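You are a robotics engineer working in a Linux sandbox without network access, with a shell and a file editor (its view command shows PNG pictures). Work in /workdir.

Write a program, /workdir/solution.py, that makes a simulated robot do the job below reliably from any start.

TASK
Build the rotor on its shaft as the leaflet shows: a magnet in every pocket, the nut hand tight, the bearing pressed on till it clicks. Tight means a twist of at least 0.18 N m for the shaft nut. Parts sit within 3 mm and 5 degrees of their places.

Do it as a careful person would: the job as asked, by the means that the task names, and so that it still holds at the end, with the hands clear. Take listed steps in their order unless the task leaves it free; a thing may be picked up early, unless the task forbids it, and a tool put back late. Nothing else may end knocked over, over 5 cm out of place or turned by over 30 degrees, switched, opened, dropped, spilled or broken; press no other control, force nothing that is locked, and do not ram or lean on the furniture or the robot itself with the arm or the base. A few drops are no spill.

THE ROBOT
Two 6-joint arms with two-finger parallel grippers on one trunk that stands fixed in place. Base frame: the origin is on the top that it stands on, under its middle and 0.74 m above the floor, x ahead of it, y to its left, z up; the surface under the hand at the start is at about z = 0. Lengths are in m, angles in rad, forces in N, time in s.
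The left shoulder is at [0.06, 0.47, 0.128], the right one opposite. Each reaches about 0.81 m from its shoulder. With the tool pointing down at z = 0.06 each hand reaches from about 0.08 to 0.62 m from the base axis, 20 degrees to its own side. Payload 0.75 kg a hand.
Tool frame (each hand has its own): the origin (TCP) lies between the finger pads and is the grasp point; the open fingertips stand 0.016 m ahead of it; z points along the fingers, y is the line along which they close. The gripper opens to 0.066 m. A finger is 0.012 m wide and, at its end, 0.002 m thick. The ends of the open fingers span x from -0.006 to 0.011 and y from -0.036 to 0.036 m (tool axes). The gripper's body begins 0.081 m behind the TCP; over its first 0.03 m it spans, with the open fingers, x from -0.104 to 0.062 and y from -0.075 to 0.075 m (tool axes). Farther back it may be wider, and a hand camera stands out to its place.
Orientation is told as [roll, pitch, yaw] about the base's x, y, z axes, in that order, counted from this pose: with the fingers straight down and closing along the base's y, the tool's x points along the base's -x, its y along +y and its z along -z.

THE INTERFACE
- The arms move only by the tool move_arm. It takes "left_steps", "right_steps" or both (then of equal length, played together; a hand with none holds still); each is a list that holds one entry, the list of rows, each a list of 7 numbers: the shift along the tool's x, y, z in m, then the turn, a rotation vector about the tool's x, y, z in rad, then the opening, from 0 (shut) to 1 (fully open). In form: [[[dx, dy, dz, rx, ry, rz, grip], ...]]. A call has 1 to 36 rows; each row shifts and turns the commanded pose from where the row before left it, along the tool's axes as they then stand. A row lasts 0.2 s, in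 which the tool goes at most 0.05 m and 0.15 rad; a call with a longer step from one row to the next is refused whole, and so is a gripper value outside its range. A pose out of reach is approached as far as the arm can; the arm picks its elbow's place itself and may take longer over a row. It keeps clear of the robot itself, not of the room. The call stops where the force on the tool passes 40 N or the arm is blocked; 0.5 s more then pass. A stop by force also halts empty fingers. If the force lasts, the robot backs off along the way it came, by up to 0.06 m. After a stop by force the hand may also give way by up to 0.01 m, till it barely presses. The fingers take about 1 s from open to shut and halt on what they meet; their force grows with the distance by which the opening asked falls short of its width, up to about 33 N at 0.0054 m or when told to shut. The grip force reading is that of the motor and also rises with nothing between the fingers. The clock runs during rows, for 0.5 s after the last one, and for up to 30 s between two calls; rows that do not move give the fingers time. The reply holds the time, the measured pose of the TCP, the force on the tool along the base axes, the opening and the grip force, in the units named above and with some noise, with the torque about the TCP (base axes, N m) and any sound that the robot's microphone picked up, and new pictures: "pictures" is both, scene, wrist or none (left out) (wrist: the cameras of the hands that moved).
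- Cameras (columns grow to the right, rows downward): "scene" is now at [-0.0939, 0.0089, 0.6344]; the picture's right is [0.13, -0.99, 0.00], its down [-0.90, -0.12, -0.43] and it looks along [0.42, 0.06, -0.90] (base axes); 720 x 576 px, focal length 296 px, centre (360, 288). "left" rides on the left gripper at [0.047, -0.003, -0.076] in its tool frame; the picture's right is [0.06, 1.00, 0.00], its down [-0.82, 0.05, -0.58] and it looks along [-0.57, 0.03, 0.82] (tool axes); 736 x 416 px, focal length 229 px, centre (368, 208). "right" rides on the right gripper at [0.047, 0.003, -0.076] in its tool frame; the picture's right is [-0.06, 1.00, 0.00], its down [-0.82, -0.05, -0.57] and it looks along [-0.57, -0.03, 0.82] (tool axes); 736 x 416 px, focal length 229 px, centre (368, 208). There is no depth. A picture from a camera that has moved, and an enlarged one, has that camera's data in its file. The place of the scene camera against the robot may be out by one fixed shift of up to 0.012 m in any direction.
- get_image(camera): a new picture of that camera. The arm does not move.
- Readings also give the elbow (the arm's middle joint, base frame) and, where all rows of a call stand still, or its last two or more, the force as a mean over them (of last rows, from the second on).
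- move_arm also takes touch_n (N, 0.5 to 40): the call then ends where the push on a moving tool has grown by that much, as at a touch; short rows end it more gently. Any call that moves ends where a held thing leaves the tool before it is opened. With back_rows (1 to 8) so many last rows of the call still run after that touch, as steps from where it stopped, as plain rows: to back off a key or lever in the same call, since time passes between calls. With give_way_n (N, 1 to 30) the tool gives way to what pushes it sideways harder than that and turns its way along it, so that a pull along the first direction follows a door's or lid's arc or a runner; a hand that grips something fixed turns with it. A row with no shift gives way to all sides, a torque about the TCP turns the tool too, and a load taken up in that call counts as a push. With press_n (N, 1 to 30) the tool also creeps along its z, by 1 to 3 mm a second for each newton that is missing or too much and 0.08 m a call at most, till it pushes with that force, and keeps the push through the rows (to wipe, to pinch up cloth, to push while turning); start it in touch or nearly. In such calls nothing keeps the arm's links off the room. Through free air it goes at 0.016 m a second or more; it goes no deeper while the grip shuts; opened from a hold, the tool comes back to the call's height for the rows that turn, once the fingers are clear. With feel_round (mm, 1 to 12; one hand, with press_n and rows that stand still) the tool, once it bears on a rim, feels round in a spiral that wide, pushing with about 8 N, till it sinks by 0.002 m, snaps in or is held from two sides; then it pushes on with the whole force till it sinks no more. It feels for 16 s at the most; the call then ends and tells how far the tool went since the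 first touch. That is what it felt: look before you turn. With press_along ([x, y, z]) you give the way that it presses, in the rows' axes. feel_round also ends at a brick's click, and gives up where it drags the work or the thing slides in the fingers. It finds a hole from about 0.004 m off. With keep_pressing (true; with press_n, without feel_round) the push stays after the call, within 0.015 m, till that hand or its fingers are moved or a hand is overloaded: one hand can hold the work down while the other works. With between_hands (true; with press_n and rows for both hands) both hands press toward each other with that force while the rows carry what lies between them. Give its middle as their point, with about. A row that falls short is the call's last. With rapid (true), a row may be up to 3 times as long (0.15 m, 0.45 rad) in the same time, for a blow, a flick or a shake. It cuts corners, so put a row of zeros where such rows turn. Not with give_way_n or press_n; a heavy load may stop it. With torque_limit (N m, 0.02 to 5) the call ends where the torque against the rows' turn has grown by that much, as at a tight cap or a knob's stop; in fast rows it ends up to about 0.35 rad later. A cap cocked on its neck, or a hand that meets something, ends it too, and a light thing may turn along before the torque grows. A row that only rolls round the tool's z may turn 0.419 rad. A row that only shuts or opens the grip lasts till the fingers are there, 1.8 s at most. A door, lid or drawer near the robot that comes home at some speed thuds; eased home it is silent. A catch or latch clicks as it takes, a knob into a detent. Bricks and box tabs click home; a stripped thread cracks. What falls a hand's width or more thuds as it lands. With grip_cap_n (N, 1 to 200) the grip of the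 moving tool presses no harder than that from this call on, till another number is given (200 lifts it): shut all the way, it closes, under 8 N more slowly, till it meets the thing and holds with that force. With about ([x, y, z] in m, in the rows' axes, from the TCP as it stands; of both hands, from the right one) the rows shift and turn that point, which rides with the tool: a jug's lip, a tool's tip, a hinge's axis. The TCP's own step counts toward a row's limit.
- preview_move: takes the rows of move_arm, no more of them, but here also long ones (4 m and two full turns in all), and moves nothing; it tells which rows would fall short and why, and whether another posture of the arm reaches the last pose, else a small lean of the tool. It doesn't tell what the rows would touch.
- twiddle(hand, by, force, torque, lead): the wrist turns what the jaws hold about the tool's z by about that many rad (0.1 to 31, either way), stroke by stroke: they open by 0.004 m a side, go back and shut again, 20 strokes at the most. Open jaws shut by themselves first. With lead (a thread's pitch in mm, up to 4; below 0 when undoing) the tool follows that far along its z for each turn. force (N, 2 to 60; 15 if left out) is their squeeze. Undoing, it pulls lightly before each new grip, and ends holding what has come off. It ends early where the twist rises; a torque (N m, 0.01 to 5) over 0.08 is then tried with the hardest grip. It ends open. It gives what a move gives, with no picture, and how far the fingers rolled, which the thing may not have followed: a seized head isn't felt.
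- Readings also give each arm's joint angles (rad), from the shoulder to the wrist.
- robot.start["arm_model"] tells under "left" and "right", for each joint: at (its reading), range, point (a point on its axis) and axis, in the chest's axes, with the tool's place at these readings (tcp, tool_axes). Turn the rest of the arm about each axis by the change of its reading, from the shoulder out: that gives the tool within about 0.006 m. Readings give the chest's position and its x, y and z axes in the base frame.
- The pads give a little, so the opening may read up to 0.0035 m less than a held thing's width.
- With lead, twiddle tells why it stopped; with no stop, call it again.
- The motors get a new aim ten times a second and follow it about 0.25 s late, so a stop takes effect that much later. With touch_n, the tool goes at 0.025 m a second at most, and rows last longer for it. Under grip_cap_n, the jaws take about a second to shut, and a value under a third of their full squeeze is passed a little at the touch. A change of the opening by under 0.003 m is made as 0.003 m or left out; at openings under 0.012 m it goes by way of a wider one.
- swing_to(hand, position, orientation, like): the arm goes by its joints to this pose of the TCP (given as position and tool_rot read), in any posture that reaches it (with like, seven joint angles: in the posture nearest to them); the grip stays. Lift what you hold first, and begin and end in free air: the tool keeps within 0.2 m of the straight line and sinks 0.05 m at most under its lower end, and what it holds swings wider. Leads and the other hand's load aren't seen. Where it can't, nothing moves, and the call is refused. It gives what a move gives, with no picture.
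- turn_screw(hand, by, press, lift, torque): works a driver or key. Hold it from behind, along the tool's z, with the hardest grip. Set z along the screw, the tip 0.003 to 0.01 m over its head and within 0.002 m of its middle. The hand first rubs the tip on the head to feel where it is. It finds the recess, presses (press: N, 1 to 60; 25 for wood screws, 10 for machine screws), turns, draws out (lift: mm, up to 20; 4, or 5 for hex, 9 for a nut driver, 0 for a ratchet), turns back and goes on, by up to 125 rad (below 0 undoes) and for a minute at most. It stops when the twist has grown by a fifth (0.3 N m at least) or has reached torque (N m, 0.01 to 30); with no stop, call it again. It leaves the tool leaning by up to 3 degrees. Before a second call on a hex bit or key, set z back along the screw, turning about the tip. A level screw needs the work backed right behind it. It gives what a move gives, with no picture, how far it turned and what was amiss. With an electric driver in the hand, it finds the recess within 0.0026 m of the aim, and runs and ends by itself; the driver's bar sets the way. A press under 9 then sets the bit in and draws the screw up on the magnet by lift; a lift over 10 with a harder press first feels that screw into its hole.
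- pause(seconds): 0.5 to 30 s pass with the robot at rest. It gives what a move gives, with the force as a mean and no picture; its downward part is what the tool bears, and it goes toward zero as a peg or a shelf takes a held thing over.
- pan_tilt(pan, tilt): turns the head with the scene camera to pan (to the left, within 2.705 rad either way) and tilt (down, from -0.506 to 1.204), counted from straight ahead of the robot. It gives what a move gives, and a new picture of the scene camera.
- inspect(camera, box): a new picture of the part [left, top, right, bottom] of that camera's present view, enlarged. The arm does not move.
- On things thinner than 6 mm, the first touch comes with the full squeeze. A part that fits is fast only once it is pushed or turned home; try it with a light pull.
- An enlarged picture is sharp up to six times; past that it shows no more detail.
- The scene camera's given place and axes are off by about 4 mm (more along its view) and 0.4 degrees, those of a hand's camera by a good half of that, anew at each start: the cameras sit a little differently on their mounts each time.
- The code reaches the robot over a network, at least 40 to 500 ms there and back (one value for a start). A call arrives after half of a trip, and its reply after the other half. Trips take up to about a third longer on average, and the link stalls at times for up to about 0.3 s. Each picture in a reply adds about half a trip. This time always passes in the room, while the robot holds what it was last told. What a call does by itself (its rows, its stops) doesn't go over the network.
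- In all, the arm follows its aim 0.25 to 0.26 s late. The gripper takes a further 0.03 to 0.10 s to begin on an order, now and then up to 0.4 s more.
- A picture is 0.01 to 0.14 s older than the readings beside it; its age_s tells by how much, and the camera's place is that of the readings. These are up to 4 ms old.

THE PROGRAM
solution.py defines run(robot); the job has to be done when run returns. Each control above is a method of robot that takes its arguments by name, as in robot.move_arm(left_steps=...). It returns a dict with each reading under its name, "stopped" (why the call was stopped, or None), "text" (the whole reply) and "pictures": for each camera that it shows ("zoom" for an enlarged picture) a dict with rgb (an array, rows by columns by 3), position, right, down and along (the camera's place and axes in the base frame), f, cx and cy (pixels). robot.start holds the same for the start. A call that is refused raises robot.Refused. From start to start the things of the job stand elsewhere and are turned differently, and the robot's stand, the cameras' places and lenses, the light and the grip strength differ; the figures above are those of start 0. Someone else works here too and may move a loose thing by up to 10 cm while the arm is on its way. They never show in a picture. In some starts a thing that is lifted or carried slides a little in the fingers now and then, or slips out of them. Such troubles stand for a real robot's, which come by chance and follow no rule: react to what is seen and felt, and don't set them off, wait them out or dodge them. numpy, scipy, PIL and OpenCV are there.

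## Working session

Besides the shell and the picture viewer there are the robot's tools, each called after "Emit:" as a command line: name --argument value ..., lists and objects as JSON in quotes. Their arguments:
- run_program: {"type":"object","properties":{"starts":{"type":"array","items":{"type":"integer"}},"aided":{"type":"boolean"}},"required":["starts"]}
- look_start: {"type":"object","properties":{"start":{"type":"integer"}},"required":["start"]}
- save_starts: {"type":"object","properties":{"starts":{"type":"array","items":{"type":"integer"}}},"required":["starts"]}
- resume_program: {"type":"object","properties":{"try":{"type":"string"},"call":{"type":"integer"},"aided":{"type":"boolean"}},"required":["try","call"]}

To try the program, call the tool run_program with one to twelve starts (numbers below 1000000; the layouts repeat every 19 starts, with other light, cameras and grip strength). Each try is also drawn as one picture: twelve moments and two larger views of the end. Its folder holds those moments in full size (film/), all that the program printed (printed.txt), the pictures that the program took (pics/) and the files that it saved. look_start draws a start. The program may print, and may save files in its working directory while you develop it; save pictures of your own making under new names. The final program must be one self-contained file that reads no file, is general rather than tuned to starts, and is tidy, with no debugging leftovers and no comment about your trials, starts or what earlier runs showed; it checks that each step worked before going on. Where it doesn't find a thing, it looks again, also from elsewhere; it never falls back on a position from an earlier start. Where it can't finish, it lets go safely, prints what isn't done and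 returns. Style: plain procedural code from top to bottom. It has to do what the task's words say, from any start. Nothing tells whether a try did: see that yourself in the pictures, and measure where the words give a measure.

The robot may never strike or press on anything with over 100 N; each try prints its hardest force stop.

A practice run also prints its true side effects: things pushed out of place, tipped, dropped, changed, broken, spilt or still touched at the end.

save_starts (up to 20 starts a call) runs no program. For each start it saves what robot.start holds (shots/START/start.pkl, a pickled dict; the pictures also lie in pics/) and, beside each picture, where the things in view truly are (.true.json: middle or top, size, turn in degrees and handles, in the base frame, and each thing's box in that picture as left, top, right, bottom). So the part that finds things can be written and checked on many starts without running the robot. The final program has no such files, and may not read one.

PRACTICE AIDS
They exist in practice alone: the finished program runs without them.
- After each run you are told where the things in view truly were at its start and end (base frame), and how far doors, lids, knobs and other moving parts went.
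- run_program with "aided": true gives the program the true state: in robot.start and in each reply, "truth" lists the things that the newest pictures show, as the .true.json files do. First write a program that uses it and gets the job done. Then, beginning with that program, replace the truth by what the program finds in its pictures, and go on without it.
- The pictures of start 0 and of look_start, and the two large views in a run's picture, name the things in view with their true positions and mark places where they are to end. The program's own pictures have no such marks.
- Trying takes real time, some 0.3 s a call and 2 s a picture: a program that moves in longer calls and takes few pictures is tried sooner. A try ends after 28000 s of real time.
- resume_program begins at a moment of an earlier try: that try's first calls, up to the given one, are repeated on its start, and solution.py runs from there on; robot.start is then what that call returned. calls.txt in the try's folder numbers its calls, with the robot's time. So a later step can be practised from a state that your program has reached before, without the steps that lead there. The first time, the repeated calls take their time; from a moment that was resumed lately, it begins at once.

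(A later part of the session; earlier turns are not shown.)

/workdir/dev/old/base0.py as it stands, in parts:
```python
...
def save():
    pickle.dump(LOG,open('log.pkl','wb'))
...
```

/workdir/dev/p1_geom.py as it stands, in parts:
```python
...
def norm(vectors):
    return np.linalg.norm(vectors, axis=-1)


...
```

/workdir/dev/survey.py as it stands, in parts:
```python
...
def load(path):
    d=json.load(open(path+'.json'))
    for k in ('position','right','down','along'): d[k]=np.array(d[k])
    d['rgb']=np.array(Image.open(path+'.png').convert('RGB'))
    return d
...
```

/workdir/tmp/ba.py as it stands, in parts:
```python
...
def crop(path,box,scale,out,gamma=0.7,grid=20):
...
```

Emit:
run_program --starts '[1096,1099,1103,1104,1105,1106,1107,1108,1109,1110,1111,1112]'

```text
start 1096: the program ran to its end; ended at 1762 s after 878 calls; force stops 0; side effects: none; picture: runs/079_start1096/film.png
truly, at the start (base frame, m): lamination stack middle [0.206, 0.055, 0.016], turned 51.0 degrees; brass end disc middle [0.065, 0.092, 0.017], turned -120.0 degrees; brass end disc middle [0.065, 0.188, 0.017], turned -40.0 degrees; magnet blank middle [0.072, -0.19, 0.02], turned -90.0 degrees; magnet blank middle [0.072, -0.24, 0.02], turned -90.0 degrees; magnet blank middle [0.072, -0.29, 0.02], turned -90.0 degrees; magnet blank middle [0.128, -0.19, 0.02], turned -90.0 degrees; magnet blank middle [0.128, -0.24, 0.02], turned -90.0 degrees; magnet blank middle [0.128, -0.29, 0.02], turned -90.0 degrees; shaft nut middle [0.211, -0.283, 0.005], turned -143.0 degrees; rotor bearing middle [0.228, -0.351, 0.005], turned -149.0 degrees; clipboard middle [0.365, 0.41, 0.009], turned -95.0 degrees
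truly, at the end (base frame, m): lamination stack middle [0.1, -0.05, 0.066], turned -92.0 degrees; brass end disc middle [0.1, -0.05, 0.085], turned -92.0 degrees; rotor bearing middle [0.1, -0.05, 0.104], turned 161.0 degrees; clipboard middle [0.365, 0.41, 0.009], turned -95.0 degrees
The nut is tightened with 0.33 N m.
The bearing is home, with a click.

start 1099: the program ran to its end; ended at 1241 s after 747 calls; force stops 0; side effects: none; picture: runs/079_start1099/film.png
truly, at the start (base frame, m): lamination stack middle [0.018, 0.264, 0.016], turned 97.0 degrees; brass end disc middle [0.114, 0.144, 0.017], turned -116.0 degrees; brass end disc middle [0.115, 0.238, 0.017], turned -40.0 degrees; magnet blank middle [0.122, -0.14, 0.02], turned -90.0 degrees; magnet blank middle [0.122, -0.19, 0.02], turned -90.0 degrees; magnet blank middle [0.122, -0.24, 0.02], turned -90.0 degrees; magnet blank middle [0.178, -0.14, 0.02], turned -90.0 degrees; magnet blank middle [0.178, -0.19, 0.02], turned -90.0 degrees; magnet blank middle [0.178, -0.24, 0.02], turned -90.0 degrees; shaft nut middle [0.206, 0.066, 0.005], turned 176.0 degrees; rotor bearing middle [0.247, -0.266, 0.005], turned 11.0 degrees; clipboard middle [0.415, 0.46, 0.009], turned -95.0 degrees; rotor leaflet middle [0.458, 0.04, 0.133], turned -103.0 degrees
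truly, at the end (base frame, m): lamination stack middle [0.15, 0.0, 0.066], turned -91.0 degrees; brass end disc middle [0.15, 0.0, 0.047], turned -91.0 degrees; brass end disc middle [0.15, 0.0, 0.085], turned -92.0 degrees; rotor bearing middle [0.15, 0.0, 0.104], turned 70.0 degrees; clipboard middle [0.415, 0.46, 0.009], turned -95.0 degrees
The nut is tightened with 0.34 N m.
The bearing is home, with a click.

start 1103: the program ran to its end; ended at 1088 s after 637 calls; force stops 0; side effects: none; picture: runs/079_start1103/film.png
truly, at the start (base frame, m): lamination stack middle [0.375, -0.094, 0.016], turned 15.0 degrees; brass end disc middle [0.215, 0.142, 0.017], turned -120.0 degrees; brass end disc middle [0.215, 0.238, 0.017], turned -40.0 degrees; magnet blank middle [0.222, -0.14, 0.02], turned -90.0 degrees; magnet blank middle [0.222, -0.19, 0.02], turned -90.0 degrees; magnet blank middle [0.222, -0.24, 0.02], turned -90.0 degrees; magnet blank middle [0.278, -0.14, 0.02], turned -90.0 degrees; magnet blank middle [0.278, -0.19, 0.02], turned -90.0 degrees; magnet blank middle [0.278, -0.24, 0.02], turned -90.0 degrees; shaft nut middle [0.375, 0.137, 0.005], turned -79.0 degrees; rotor bearing middle [0.061, -0.094, 0.005], turned 24.0 degrees; clipboard middle [0.515, 0.46, 0.009], turned -95.0 degrees; rotor leaflet middle [0.525, -0.009, 0.133], turned -89.0 degrees
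truly, at the end (base frame, m): lamination stack middle [0.25, 0.0, 0.066], turned -88.0 degrees; brass end disc middle [0.25, 0.0, 0.047], turned -91.0 degrees; brass end disc middle [0.25, 0.0, 0.085], turned -87.0 degrees; shaft nut middle [0.25, 0.0, 0.092], turned 105.0 degrees; rotor bearing middle [0.25, 0.0, 0.104], turned -36.0 degrees; clipboard middle [0.515, 0.46, 0.009], turned -95.0 degrees
The nut is tightened with 0.34 N m.
The bearing is home, with a click.

start 1104: the program ran to its end; ended at 1110 s after 629 calls; force stops 0; side effects: none; picture: runs/079_start1104/film.png
truly, at the start (base frame, m): lamination stack middle [0.249, 0.264, 0.016], turned 140.0 degrees; brass end disc middle [0.114, 0.24, 0.017], turned -127.0 degrees; brass end disc middle [0.115, 0.338, 0.017], turned -40.0 degrees; magnet blank middle [0.122, -0.04, 0.02], turned -90.0 degrees; magnet blank middle [0.122, -0.09, 0.02], turned -90.0 degrees; magnet blank middle [0.122, -0.14, 0.02], turned -90.0 degrees; magnet blank middle [0.178, -0.04, 0.02], turned -90.0 degrees; magnet blank middle [0.178, -0.09, 0.02], turned -90.0 degrees; magnet blank middle [0.178, -0.14, 0.02], turned -90.0 degrees; shaft nut middle [0.107, -0.213, 0.005], turned -80.0 degrees; rotor bearing middle [0.255, 0.038, 0.005], turned -30.0 degrees; rotor leaflet middle [0.43, 0.022, 0.133], turned -92.0 degrees
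truly, at the end (base frame, m): lamination stack middle [0.15, 0.1, 0.066], turned -93.0 degrees; brass end disc middle [0.15, 0.1, 0.047], turned -93.0 degrees; brass end disc middle [0.15, 0.1, 0.085], turned -91.0 degrees; rotor bearing middle [0.15, 0.1, 0.104], turned -79.0 degrees; clipboard middle [0.415, 0.56, 0.009], turned -95.0 degrees
The nut is tightened with 0.36 N m.
The bearing is home, with a click.

start 1105: the program ran to its end; ended at 1074 s after 626 calls; force stops 0; side effects: none; picture: runs/079_start1105/film.png
truly, at the start (base frame, m): lamination stack middle [0.286, 0.175, 0.016], turned -36.0 degrees; brass end disc middle [0.165, 0.142, 0.017], turned -120.0 degrees; brass end disc middle [0.167, 0.238, 0.017], turned -44.0 degrees; magnet blank middle [0.172, -0.14, 0.02], turned -90.0 degrees; magnet blank middle [0.172, -0.19, 0.02], turned -90.0 degrees; magnet blank middle [0.172, -0.24, 0.02], turned -90.0 degrees; magnet blank middle [0.228, -0.14, 0.02], turned -90.0 degrees; magnet blank middle [0.228, -0.19, 0.02], turned -90.0 degrees; magnet blank middle [0.228, -0.24, 0.02], turned -90.0 degrees; shaft nut middle [0.36, -0.292, 0.005], turned -162.0 degrees; rotor bearing middle [0.319, 0.058, 0.005], turned -38.0 degrees; rotor leaflet middle [0.513, -0.037, 0.133], turned -87.0 degrees
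truly, at the end (base frame, m): lamination stack middle [0.2, 0.0, 0.066], turned -91.0 degrees; brass end disc middle [0.2, 0.0, 0.047], turned -91.0 degrees; brass end disc middle [0.2, 0.0, 0.085], turned -91.0 degrees; shaft nut middle [0.2, 0.0, 0.092], turned 41.0 degrees; rotor bearing middle [0.2, 0.0, 0.104], turned -57.0 degrees; clipboard middle [0.465, 0.46, 0.009], turned -95.0 degrees
The nut is tightened with 0.36 N m.
The bearing is home, with a click.

start 1106: the program ran to its end; ended at 1260 s after 709 calls; force stops 0; side effects: none; picture: runs/079_start1106/film.png
truly, at the start (base frame, m): lamination stack middle [0.266, 0.173, 0.016], turned -23.0 degrees; brass end disc middle [0.115, 0.092, 0.017], turned -120.0 degrees; brass end disc middle [0.114, 0.186, 0.017], turned -31.0 degrees; magnet blank middle [0.122, -0.19, 0.02], turned -90.0 degrees; magnet blank middle [0.122, -0.24, 0.02], turned -90.0 degrees; magnet blank middle [0.122, -0.29, 0.02], turned -90.0 degrees; magnet blank middle [0.178, -0.19, 0.02], turned -90.0 degrees; magnet blank middle [0.178, -0.24, 0.02], turned -90.0 degrees; magnet blank middle [0.178, -0.29, 0.02], turned -90.0 degrees; shaft nut middle [0.005, -0.171, 0.005], turned 32.0 degrees; rotor bearing middle [0.21, -0.387, 0.005], turned -22.0 degrees; clipboard middle [0.415, 0.41, 0.009], turned -95.0 degrees; rotor leaflet middle [0.406, -0.131, 0.133], turned -82.0 degrees
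truly, at the end (base frame, m): lamination stack middle [0.15, -0.05, 0.066], turned -90.0 degrees; brass end disc middle [0.15, -0.05, 0.047], turned -90.0 degrees; brass end disc middle [0.15, -0.05, 0.085], turned -91.0 degrees; shaft nut middle [0.15, -0.05, 0.092], turned -137.0 degrees; rotor bearing middle [0.15, -0.05, 0.104], turned -2.0 degrees; clipboard middle [0.415, 0.41, 0.009], turned -95.0 degrees; rotor leaflet middle [0.406, -0.131, 0.133], turned -82.0 degrees
The nut is tightened with 0.33 N m.
The bearing is home, with a click.

start 1107: the program ran to its end; ended at 959 s after 608 calls; force stops 0; side effects: none; picture: runs/079_start1107/film.png
truly, at the start (base frame, m): lamination stack middle [0.314, 0.156, 0.016], turned -104.0 degrees; brass end disc middle [0.215, 0.142, 0.017], turned -120.0 degrees; brass end disc middle [0.215, 0.238, 0.017], turned -40.0 degrees; magnet blank middle [0.222, -0.14, 0.02], turned -90.0 degrees; magnet blank middle [0.222, -0.19, 0.02], turned -90.0 degrees; magnet blank middle [0.222, -0.24, 0.02], turned -90.0 degrees; magnet blank middle [0.278, -0.14, 0.02], turned -90.0 degrees; magnet blank middle [0.278, -0.19, 0.02], turned -90.0 degrees; magnet blank middle [0.278, -0.24, 0.02], turned -90.0 degrees; shaft nut middle [0.377, -0.166, 0.005], turned -46.0 degrees; rotor bearing middle [0.111, -0.039, 0.005], turned -93.0 degrees; rotor leaflet middle [0.539, -0.092, 0.133], turned -91.0 degrees
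truly, at the end (base frame, m): lamination stack middle [0.25, 0.0, 0.066], turned -90.0 degrees; brass end disc middle [0.25, 0.0, 0.085], turned -91.0 degrees; brass end disc middle [0.25, 0.0, 0.047], turned -89.0 degrees; rotor bearing middle [0.25, 0.0, 0.104], turned 67.0 degrees; clipboard middle [0.515, 0.46, 0.009], turned -95.0 degrees
The nut is tightened with 0.37 N m.
The bearing is home, with a click.

start 1108: the program ran to its end; ended at 1693 s after 1013 calls; force stops 0; side effects: none; picture: runs/079_start1108/film.png
truly, at the start (base frame, m): lamination stack middle [0.322, 0.294, 0.016], turned 86.0 degrees; brass end disc middle [0.215, 0.192, 0.017], turned -120.0 degrees; brass end disc middle [0.215, 0.288, 0.017], turned -40.0 degrees; magnet blank middle [0.222, -0.09, 0.02], turned -90.0 degrees; magnet blank middle [0.222, -0.14, 0.02], turned -90.0 degrees; magnet blank middle [0.222, -0.19, 0.02], turned -90.0 degrees; magnet blank middle [0.278, -0.09, 0.02], turned -90.0 degrees; magnet blank middle [0.278, -0.14, 0.02], turned -90.0 degrees; magnet blank middle [0.278, -0.19, 0.02], turned -90.0 degrees; shaft nut middle [0.169, 0.038, 0.005], turned -69.0 degrees; rotor bearing middle [0.092, -0.017, 0.005], turned 52.0 degrees; rotor leaflet middle [0.513, -0.041, 0.133], turned -101.0 degrees
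truly, at the end (base frame, m): lamination stack middle [0.25, 0.05, 0.066], turned -91.0 degrees; brass end disc middle [0.25, 0.05, 0.085], turned -91.0 degrees; brass end disc middle [0.25, 0.05, 0.047], turned -91.0 degrees; shaft nut middle [0.25, 0.05, 0.092], turned 150.0 degrees; rotor bearing middle [0.25, 0.05, 0.104], turned 116.0 degrees; clipboard middle [0.515, 0.51, 0.009], turned -95.0 degrees
The nut is tightened with 0.33 N m.
The bearing is home, with a click.

start 1109: the program ran to its end; ended at 894 s after 556 calls; force stops 0; side effects: none; picture: runs/079_start1109/film.png
truly, at the start (base frame, m): lamination stack middle [0.298, 0.123, 0.016], turned 42.0 degrees; brass end disc middle [0.164, 0.194, 0.017], turned -117.0 degrees; brass end disc middle [0.167, 0.287, 0.017], turned -42.0 degrees; magnet blank middle [0.172, -0.09, 0.02], turned -90.0 degrees; magnet blank middle [0.172, -0.14, 0.02], turned -90.0 degrees; magnet blank middle [0.172, -0.19, 0.02], turned -90.0 degrees; magnet blank middle [0.228, -0.09, 0.02], turned -90.0 degrees; magnet blank middle [0.228, -0.14, 0.02], turned -90.0 degrees; magnet blank middle [0.228, -0.19, 0.02], turned -90.0 degrees; shaft nut middle [0.302, -0.104, 0.005], turned -170.0 degrees; rotor bearing middle [0.089, -0.001, 0.005], turned 179.0 degrees; rotor leaflet middle [0.486, 0.044, 0.133], turned -91.0 degrees
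truly, at the end (base frame, m): lamination stack middle [0.2, 0.05, 0.066], turned -92.0 degrees; brass end disc middle [0.2, 0.05, 0.085], turned -91.0 degrees; brass end disc middle [0.2, 0.05, 0.047], turned -91.0 degrees; rotor bearing middle [0.2, 0.05, 0.104], turned 79.0 degrees; clipboard middle [0.465, 0.51, 0.009], turned -95.0 degrees
The nut is tightened with 0.33 N m.
The bearing is home, with a click.

start 1110: the program ran to its end; ended at 1054 s after 526 calls; force stops 0; side effects: none; picture: runs/079_start1110/film.png
truly, at the start (base frame, m): lamination stack middle [0.316, 0.062, 0.016], turned 76.0 degrees; brass end disc middle [0.165, 0.092, 0.017], turned -120.0 degrees; brass end disc middle [0.165, 0.188, 0.017], turned -40.0 degrees; magnet blank middle [0.172, -0.19, 0.02], turned -90.0 degrees; magnet blank middle [0.172, -0.24, 0.02], turned -90.0 degrees; magnet blank middle [0.172, -0.29, 0.02], turned -90.0 degrees; magnet blank middle [0.228, -0.19, 0.02], turned -90.0 degrees; magnet blank middle [0.228, -0.24, 0.02], turned -90.0 degrees; magnet blank middle [0.228, -0.29, 0.02], turned -90.0 degrees; shaft nut middle [0.282, -0.114, 0.005], turned -85.0 degrees; rotor bearing middle [0.28, -0.017, 0.005], turned 103.0 degrees; rotor leaflet middle [0.477, -0.124, 0.133], turned -88.0 degrees; clipboard middle [0.465, 0.41, 0.009], turned -95.0 degrees
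truly, at the end (base frame, m): lamination stack middle [0.2, -0.05, 0.066], turned -90.0 degrees; brass end disc middle [0.2, -0.05, 0.085], turned -90.0 degrees; brass end disc middle [0.2, -0.05, 0.047], turned -91.0 degrees; rotor bearing middle [0.2, -0.05, 0.104], turned -77.0 degrees; clipboard middle [0.465, 0.41, 0.009], turned -95.0 degrees; rotor leaflet middle [0.477, -0.124, 0.133], turned -88.0 degrees
The nut is tightened with 0.34 N m.
The bearing is home, with a click.

start 1111: the program ran to its end; ended at 1530 s after 742 calls; force stops 0; side effects: none; picture: runs/079_start1111/film.png
truly, at the start (base frame, m): lamination stack middle [0.207, 0.169, 0.016], turned 51.0 degrees; brass end disc middle [0.115, 0.092, 0.017], turned -120.0 degrees; brass end disc middle [0.115, 0.188, 0.017], turned -40.0 degrees; magnet blank middle [0.122, -0.19, 0.02], turned -90.0 degrees; magnet blank middle [0.122, -0.24, 0.02], turned -90.0 degrees; magnet blank middle [0.122, -0.29, 0.02], turned -90.0 degrees; magnet blank middle [0.178, -0.19, 0.02], turned -90.0 degrees; magnet blank middle [0.178, -0.24, 0.02], turned -90.0 degrees; magnet blank middle [0.178, -0.29, 0.02], turned -90.0 degrees; shaft nut middle [0.259, -0.305, 0.005], turned -159.0 degrees; rotor bearing middle [0.217, 0.019, 0.005], turned 178.0 degrees; clipboard middle [0.415, 0.41, 0.009], turned -95.0 degrees; rotor leaflet middle [0.412, -0.137, 0.133], turned -83.0 degrees
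truly, at the end (base frame, m): lamination stack middle [0.15, -0.05, 0.066], turned -90.0 degrees; brass end disc middle [0.15, -0.05, 0.085], turned -90.0 degrees; brass end disc middle [0.15, -0.05, 0.047], turned -90.0 degrees; rotor bearing middle [0.15, -0.05, 0.104], turned 148.0 degrees; clipboard middle [0.415, 0.41, 0.009], turned -95.0 degrees; rotor leaflet middle [0.412, -0.137, 0.133], turned -83.0 degrees
The nut is tightened with 0.33 N m.
The bearing is home, with a click.

start 1112: the program ran to its end; ended at 925 s after 540 calls; force stops 0; side effects: none; picture: runs/079_start1112/film.png
truly, at the start (base frame, m): lamination stack middle [0.217, 0.071, 0.016], turned -43.0 degrees; brass end disc middle [0.115, 0.092, 0.017], turned -120.0 degrees; brass end disc middle [0.115, 0.188, 0.017], turned -40.0 degrees; magnet blank middle [0.122, -0.19, 0.02], turned -90.0 degrees; magnet blank middle [0.122, -0.24, 0.02], turned -90.0 degrees; magnet blank middle [0.122, -0.29, 0.02], turned -90.0 degrees; magnet blank middle [0.178, -0.19, 0.02], turned -90.0 degrees; magnet blank middle [0.178, -0.24, 0.02], turned -90.0 degrees; magnet blank middle [0.178, -0.29, 0.02], turned -90.0 degrees; shaft nut middle [0.232, -0.106, 0.005], turned 83.0 degrees; rotor bearing middle [0.063, -0.128, 0.005], turned 157.0 degrees; clipboard middle [0.415, 0.41, 0.009], turned -95.0 degrees
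truly, at the end (base frame, m): lamination stack middle [0.15, -0.05, 0.066], turned -90.0 degrees; brass end disc middle [0.15, -0.05, 0.085], turned -91.0 degrees; rotor bearing middle [0.15, -0.05, 0.104], turned -13.0 degrees; clipboard middle [0.415, 0.41, 0.009], turned -95.0 degrees
The nut is tightened with 0.36 N m.
The bearing is home, with a click.
```

```bash
cd /workdir && cat dev/pockets.py; python3 dev/pockets.py '079_*' | tail -15; for r in runs/079_*; do echo $r $(grep -c pan_tilt $r/calls.txt) $(grep pan_tilt $r/calls.txt | cut -d' ' -f1 | tr '\n' ' '); done
```

```text
import sys, glob, json, numpy as np
from PIL import Image, ImageDraw
tiles=[]; ends=[]
for r in sorted(glob.glob('runs/'+sys.argv[1])):
    pics=sorted(glob.glob(r+'/pics/*_zoom.json'))
    info=[]
    for p in pics:
        j=json.load(open(p)); im=Image.open(p[:-4]+'png').convert('RGB')
        if j['position'][2]>0.45: continue
        w,h=im.size; d=np.array(j['along'])+(w/2-j['cx'])/j['f']*np.array(j['right'])+(h/2-j['cy'])/j['f']*np.array(j['down'])
        o=np.array(j['position']); hit=o+d*(0.075-o[2])/d[2]
        a=np.array(im)[h//4:3*h//4, w//2-h//4:w//2+h//4].astype(float)
        info.append((p,hit,np.mean(a[...,0]>1.3*a[...,2]),o[2],im))
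    stand=info[-1][1]
    c=[i for i in info if np.linalg.norm(i[1][:2]-stand[:2])<0.05 and i[2]<0.06 and i[3]>0.2]
    p,_,_,_,im=c[-1]
    w,h=im.size; t=im.crop((w//2-h//2-20,0,w//2+h//2+20,h)).resize((380,346)); ImageDraw.Draw(t).text((4,4),r[5:]+' '+p.split('/')[-1][:3],fill='yellow'); tiles.append(t)
    e=Image.open(sorted(glob.glob(r+'/film/*.png'))[-1]).convert('RGB'); W,H=e.size
    e=e.crop((int(W*.2),int(H*.2),int(W*.8),int(H*.7))).resize((500,333)); ImageDraw.Draw(e).text((4,4),r[5:],fill='yellow'); ends.append(e)
for name,ts,cols in (('/tmp/pockets.png',tiles,4),('/tmp/ends.png',ends,3)):
    w,h=ts[0].size; M=Image.new('RGB',(w*cols,h*((len(ts)+cols-1)//cols)))
    for k,t in enumerate(ts): M.paste(t,(k%cols*w,k//cols*h))
    M.save(name)
runs/079_start1096 2 3 339
runs/079_start1099 3 3 140 219
runs/079_start1103 2 3 271
runs/079_start1104 1 4
runs/079_start1105 2 3 252
runs/079_start1106 3 3 107 312
runs/079_start1107 1 3
runs/079_start1108 3 3 564 778
runs/079_start1109 1 3
runs/079_start1110 1 3
runs/079_start1111 3 3 97 378
runs/079_start1112 1 3Traceback (most recent call last):
  File "/workdir/dev/pockets.py", line 16, in <module>
    p,_,_,_,im=c[-1]
               ~^^^^
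IndexError: list index out of range
```

```bash
cd /workdir && python3 - <<'E'
s=open('dev/pockets.py').read()
s=s.replace("""    stand=info[-1][1]
""","""    if not info: print('no pictures',r); continue
    k=int(r.split('start')[1])%19
    stand=np.mean([t['centre'] for t in json.load(open('shots/%d/pics/000_scene.true.json'%k))['things'] if 'magnet' in t['name']] or [info[-1][1]-(0,0.19,0)],0)+(0,0.19,0)
""")
s=s.replace("""    p,_,_,_,im=c[-1]
""","""    if not c:
        print('none',r,stand,[(i[0][-13:-10],round(i[2],2),round(i[3],2)) for i in info if np.linalg.norm(i[1][:2]-stand[:2])<0.05][-30:]); continue
    p,_,_,_,im=c[-1]
""")
open('dev/pockets.py','w').write(s)
E
python3 dev/pockets.py '079_*'
```

```text
(no output)
```

View /tmp/pockets.png

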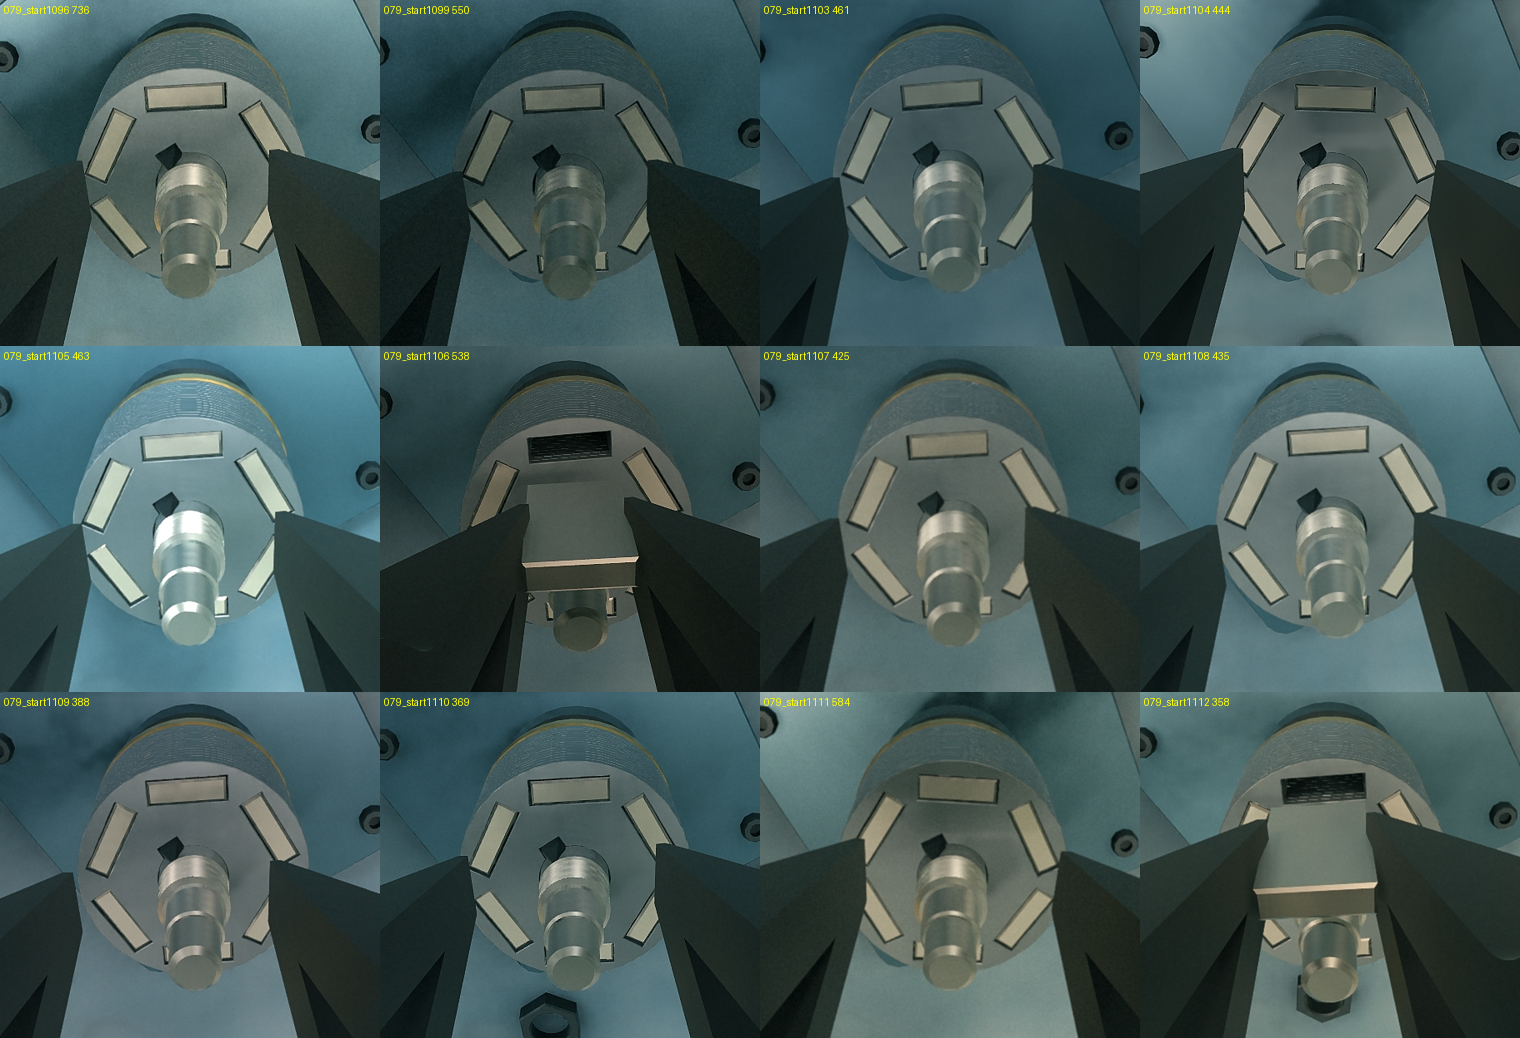

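View /tmp/ends.png

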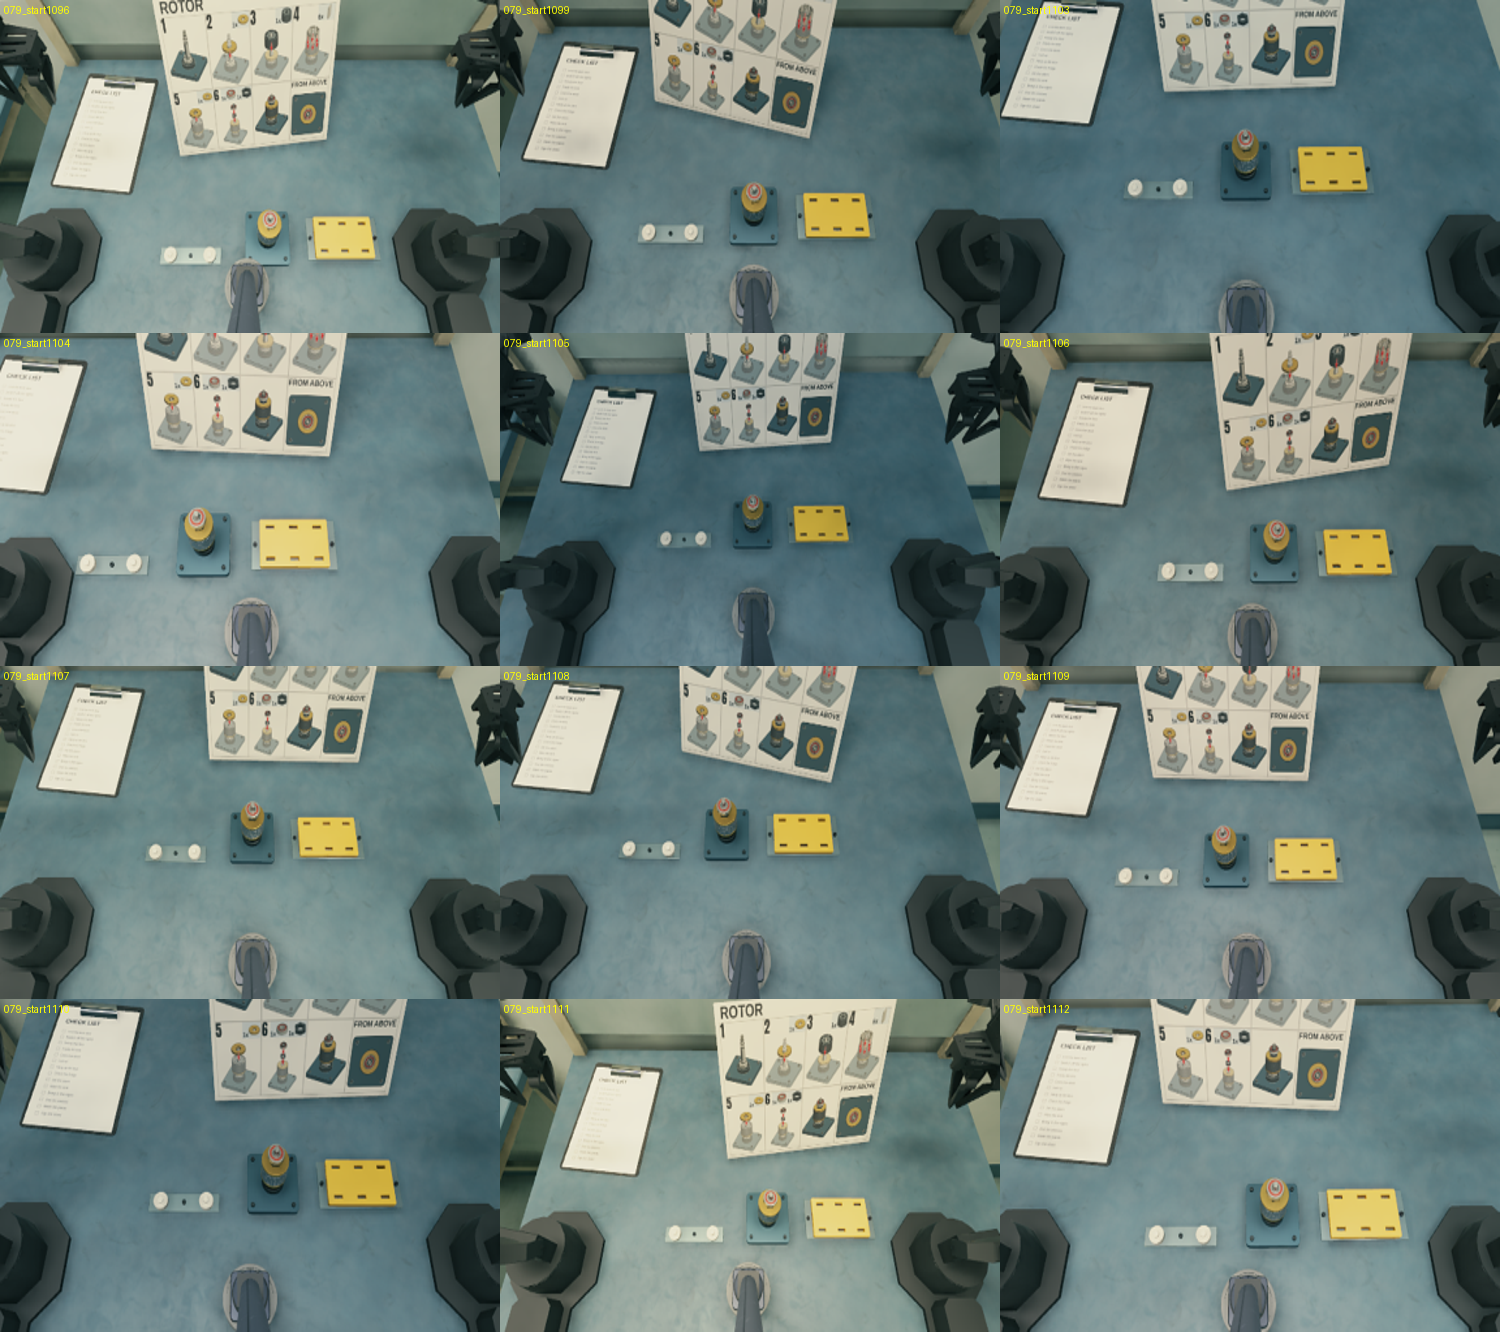

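```bash
cd /workdir && cat dev/strip.py; python3 - <<'E'
import glob
from PIL import Image, ImageDraw
M=Image.new('RGB',(4*400,2*226))
for row,(r,n) in enumerate((('079_start1106',538),('079_start1112',358))):
    fs=[f for f in sorted(glob.glob('runs/%s/pics/*_zoom.png'%r)) if int(f.split('/')[-1].split('_')[0])>n][:4]
    for k,f in enumerate(fs):
        t=Image.open(f).convert('RGB').resize((400,226)); ImageDraw.Draw(t).text((4,4),r[4:]+' '+f.split('/')[-1][:3],fill='yellow'); M.paste(t,(k*400,row*226))
M.save('/tmp/two.png')
E
```

```text
import glob, json, sys
from PIL import Image, ImageDraw
run,lo,hi=sys.argv[1],int(sys.argv[2]),int(sys.argv[3]); cols=int(sys.argv[4]) if len(sys.argv)>4 else 7
num=lambda q:int(q.split('/')[-1].split('_')[0])
ps=sorted([q for q in glob.glob('runs/%s/pics/*_zoom.png'%run) if json.load(open(q[:-3]+'json'))['position'][2]<0.45 and lo<=num(q)<=hi],key=num)
W=1720//cols; H=W*416//736
M=Image.new('RGB',(W*cols,H*((len(ps)+cols-1)//cols)))
for i,p in enumerate(ps):
    im=Image.open(p).convert('RGB').resize((W,H)); ImageDraw.Draw(im).text((3,3),'%d'%num(p),fill='yellow'); M.paste(im,(i%cols*W,i//cols*H))
M.save('/tmp/ev.png')
```

View /tmp/two.png

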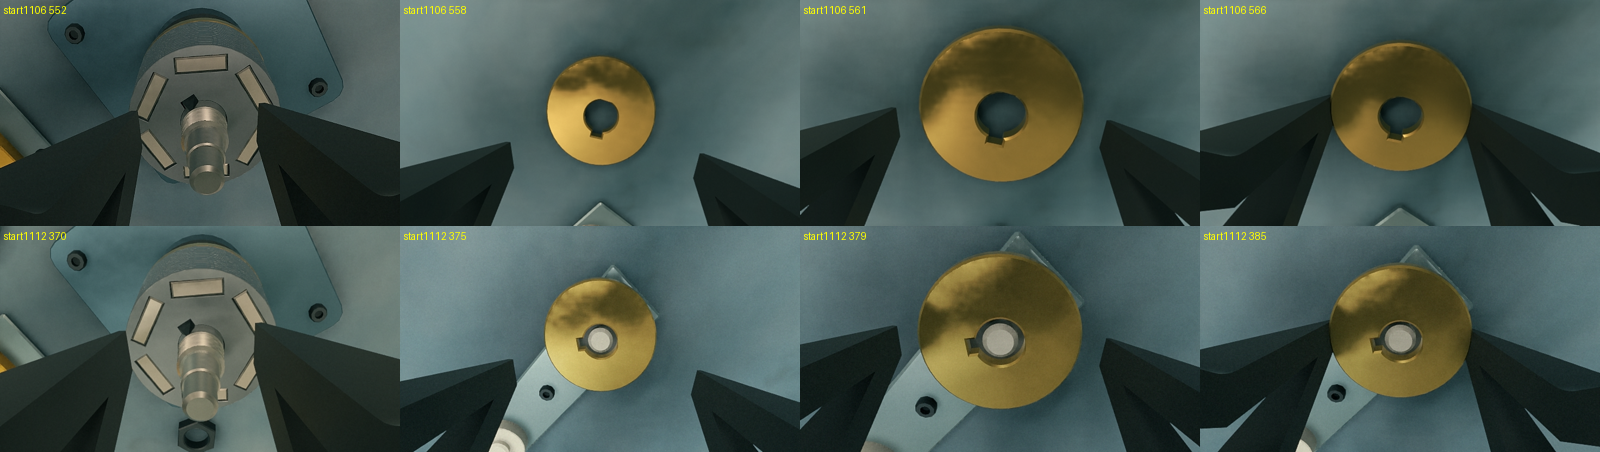

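```bash
cd /workdir && cat > dev/events.py <<'E'
import glob, json, sys
from PIL import Image, ImageDraw
num=lambda q:int(q.split('/')[-1].split('_')[0])
rows=[]
for r in sorted(glob.glob('runs/'+sys.argv[1])):
    calls=[l.split() for l in open(r+'/calls.txt')]
    first=min(int(c[0]) for c in calls if c[-1]=='get_image' and int(c[0])>5 and calls[int(c[0])-2][-1]!='pan_tilt') if len(calls)>60 else 999
    ps=sorted([q for q in glob.glob(r+'/pics/*_zoom.png') if json.load(open(q[:-3]+'json'))['position'][2]<0.45],key=num)
    for n in [int(c[0]) for c in calls if c[-1]=='pan_tilt' and int(c[0])>first]:
        sc=sorted([q for q in glob.glob(r+'/pics/*_scene.png') if num(q)>n],key=num)[0]
        rows.append((r[5:],[q for q in ps if num(q)<n][-5:],sc))
W,H=260,147
M=Image.new('RGB',(W*6,H*len(rows)))
for i,(r,ps,sc) in enumerate(rows):
    for k,p in enumerate(ps):
        im=Image.open(p).convert('RGB').resize((W,H)); ImageDraw.Draw(im).text((3,3),'%s %d'%(r[9:],num(p)),fill='yellow'); M.paste(im,(k*W,i*H))
    M.paste(Image.open(sc).convert('RGB').crop((210,215,520,390)).resize((W,H)),(5*W,i*H))
M.save('/tmp/ev.png'); print(len(rows))
E
python3 dev/events.py '079_*'
```

```text
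11
```

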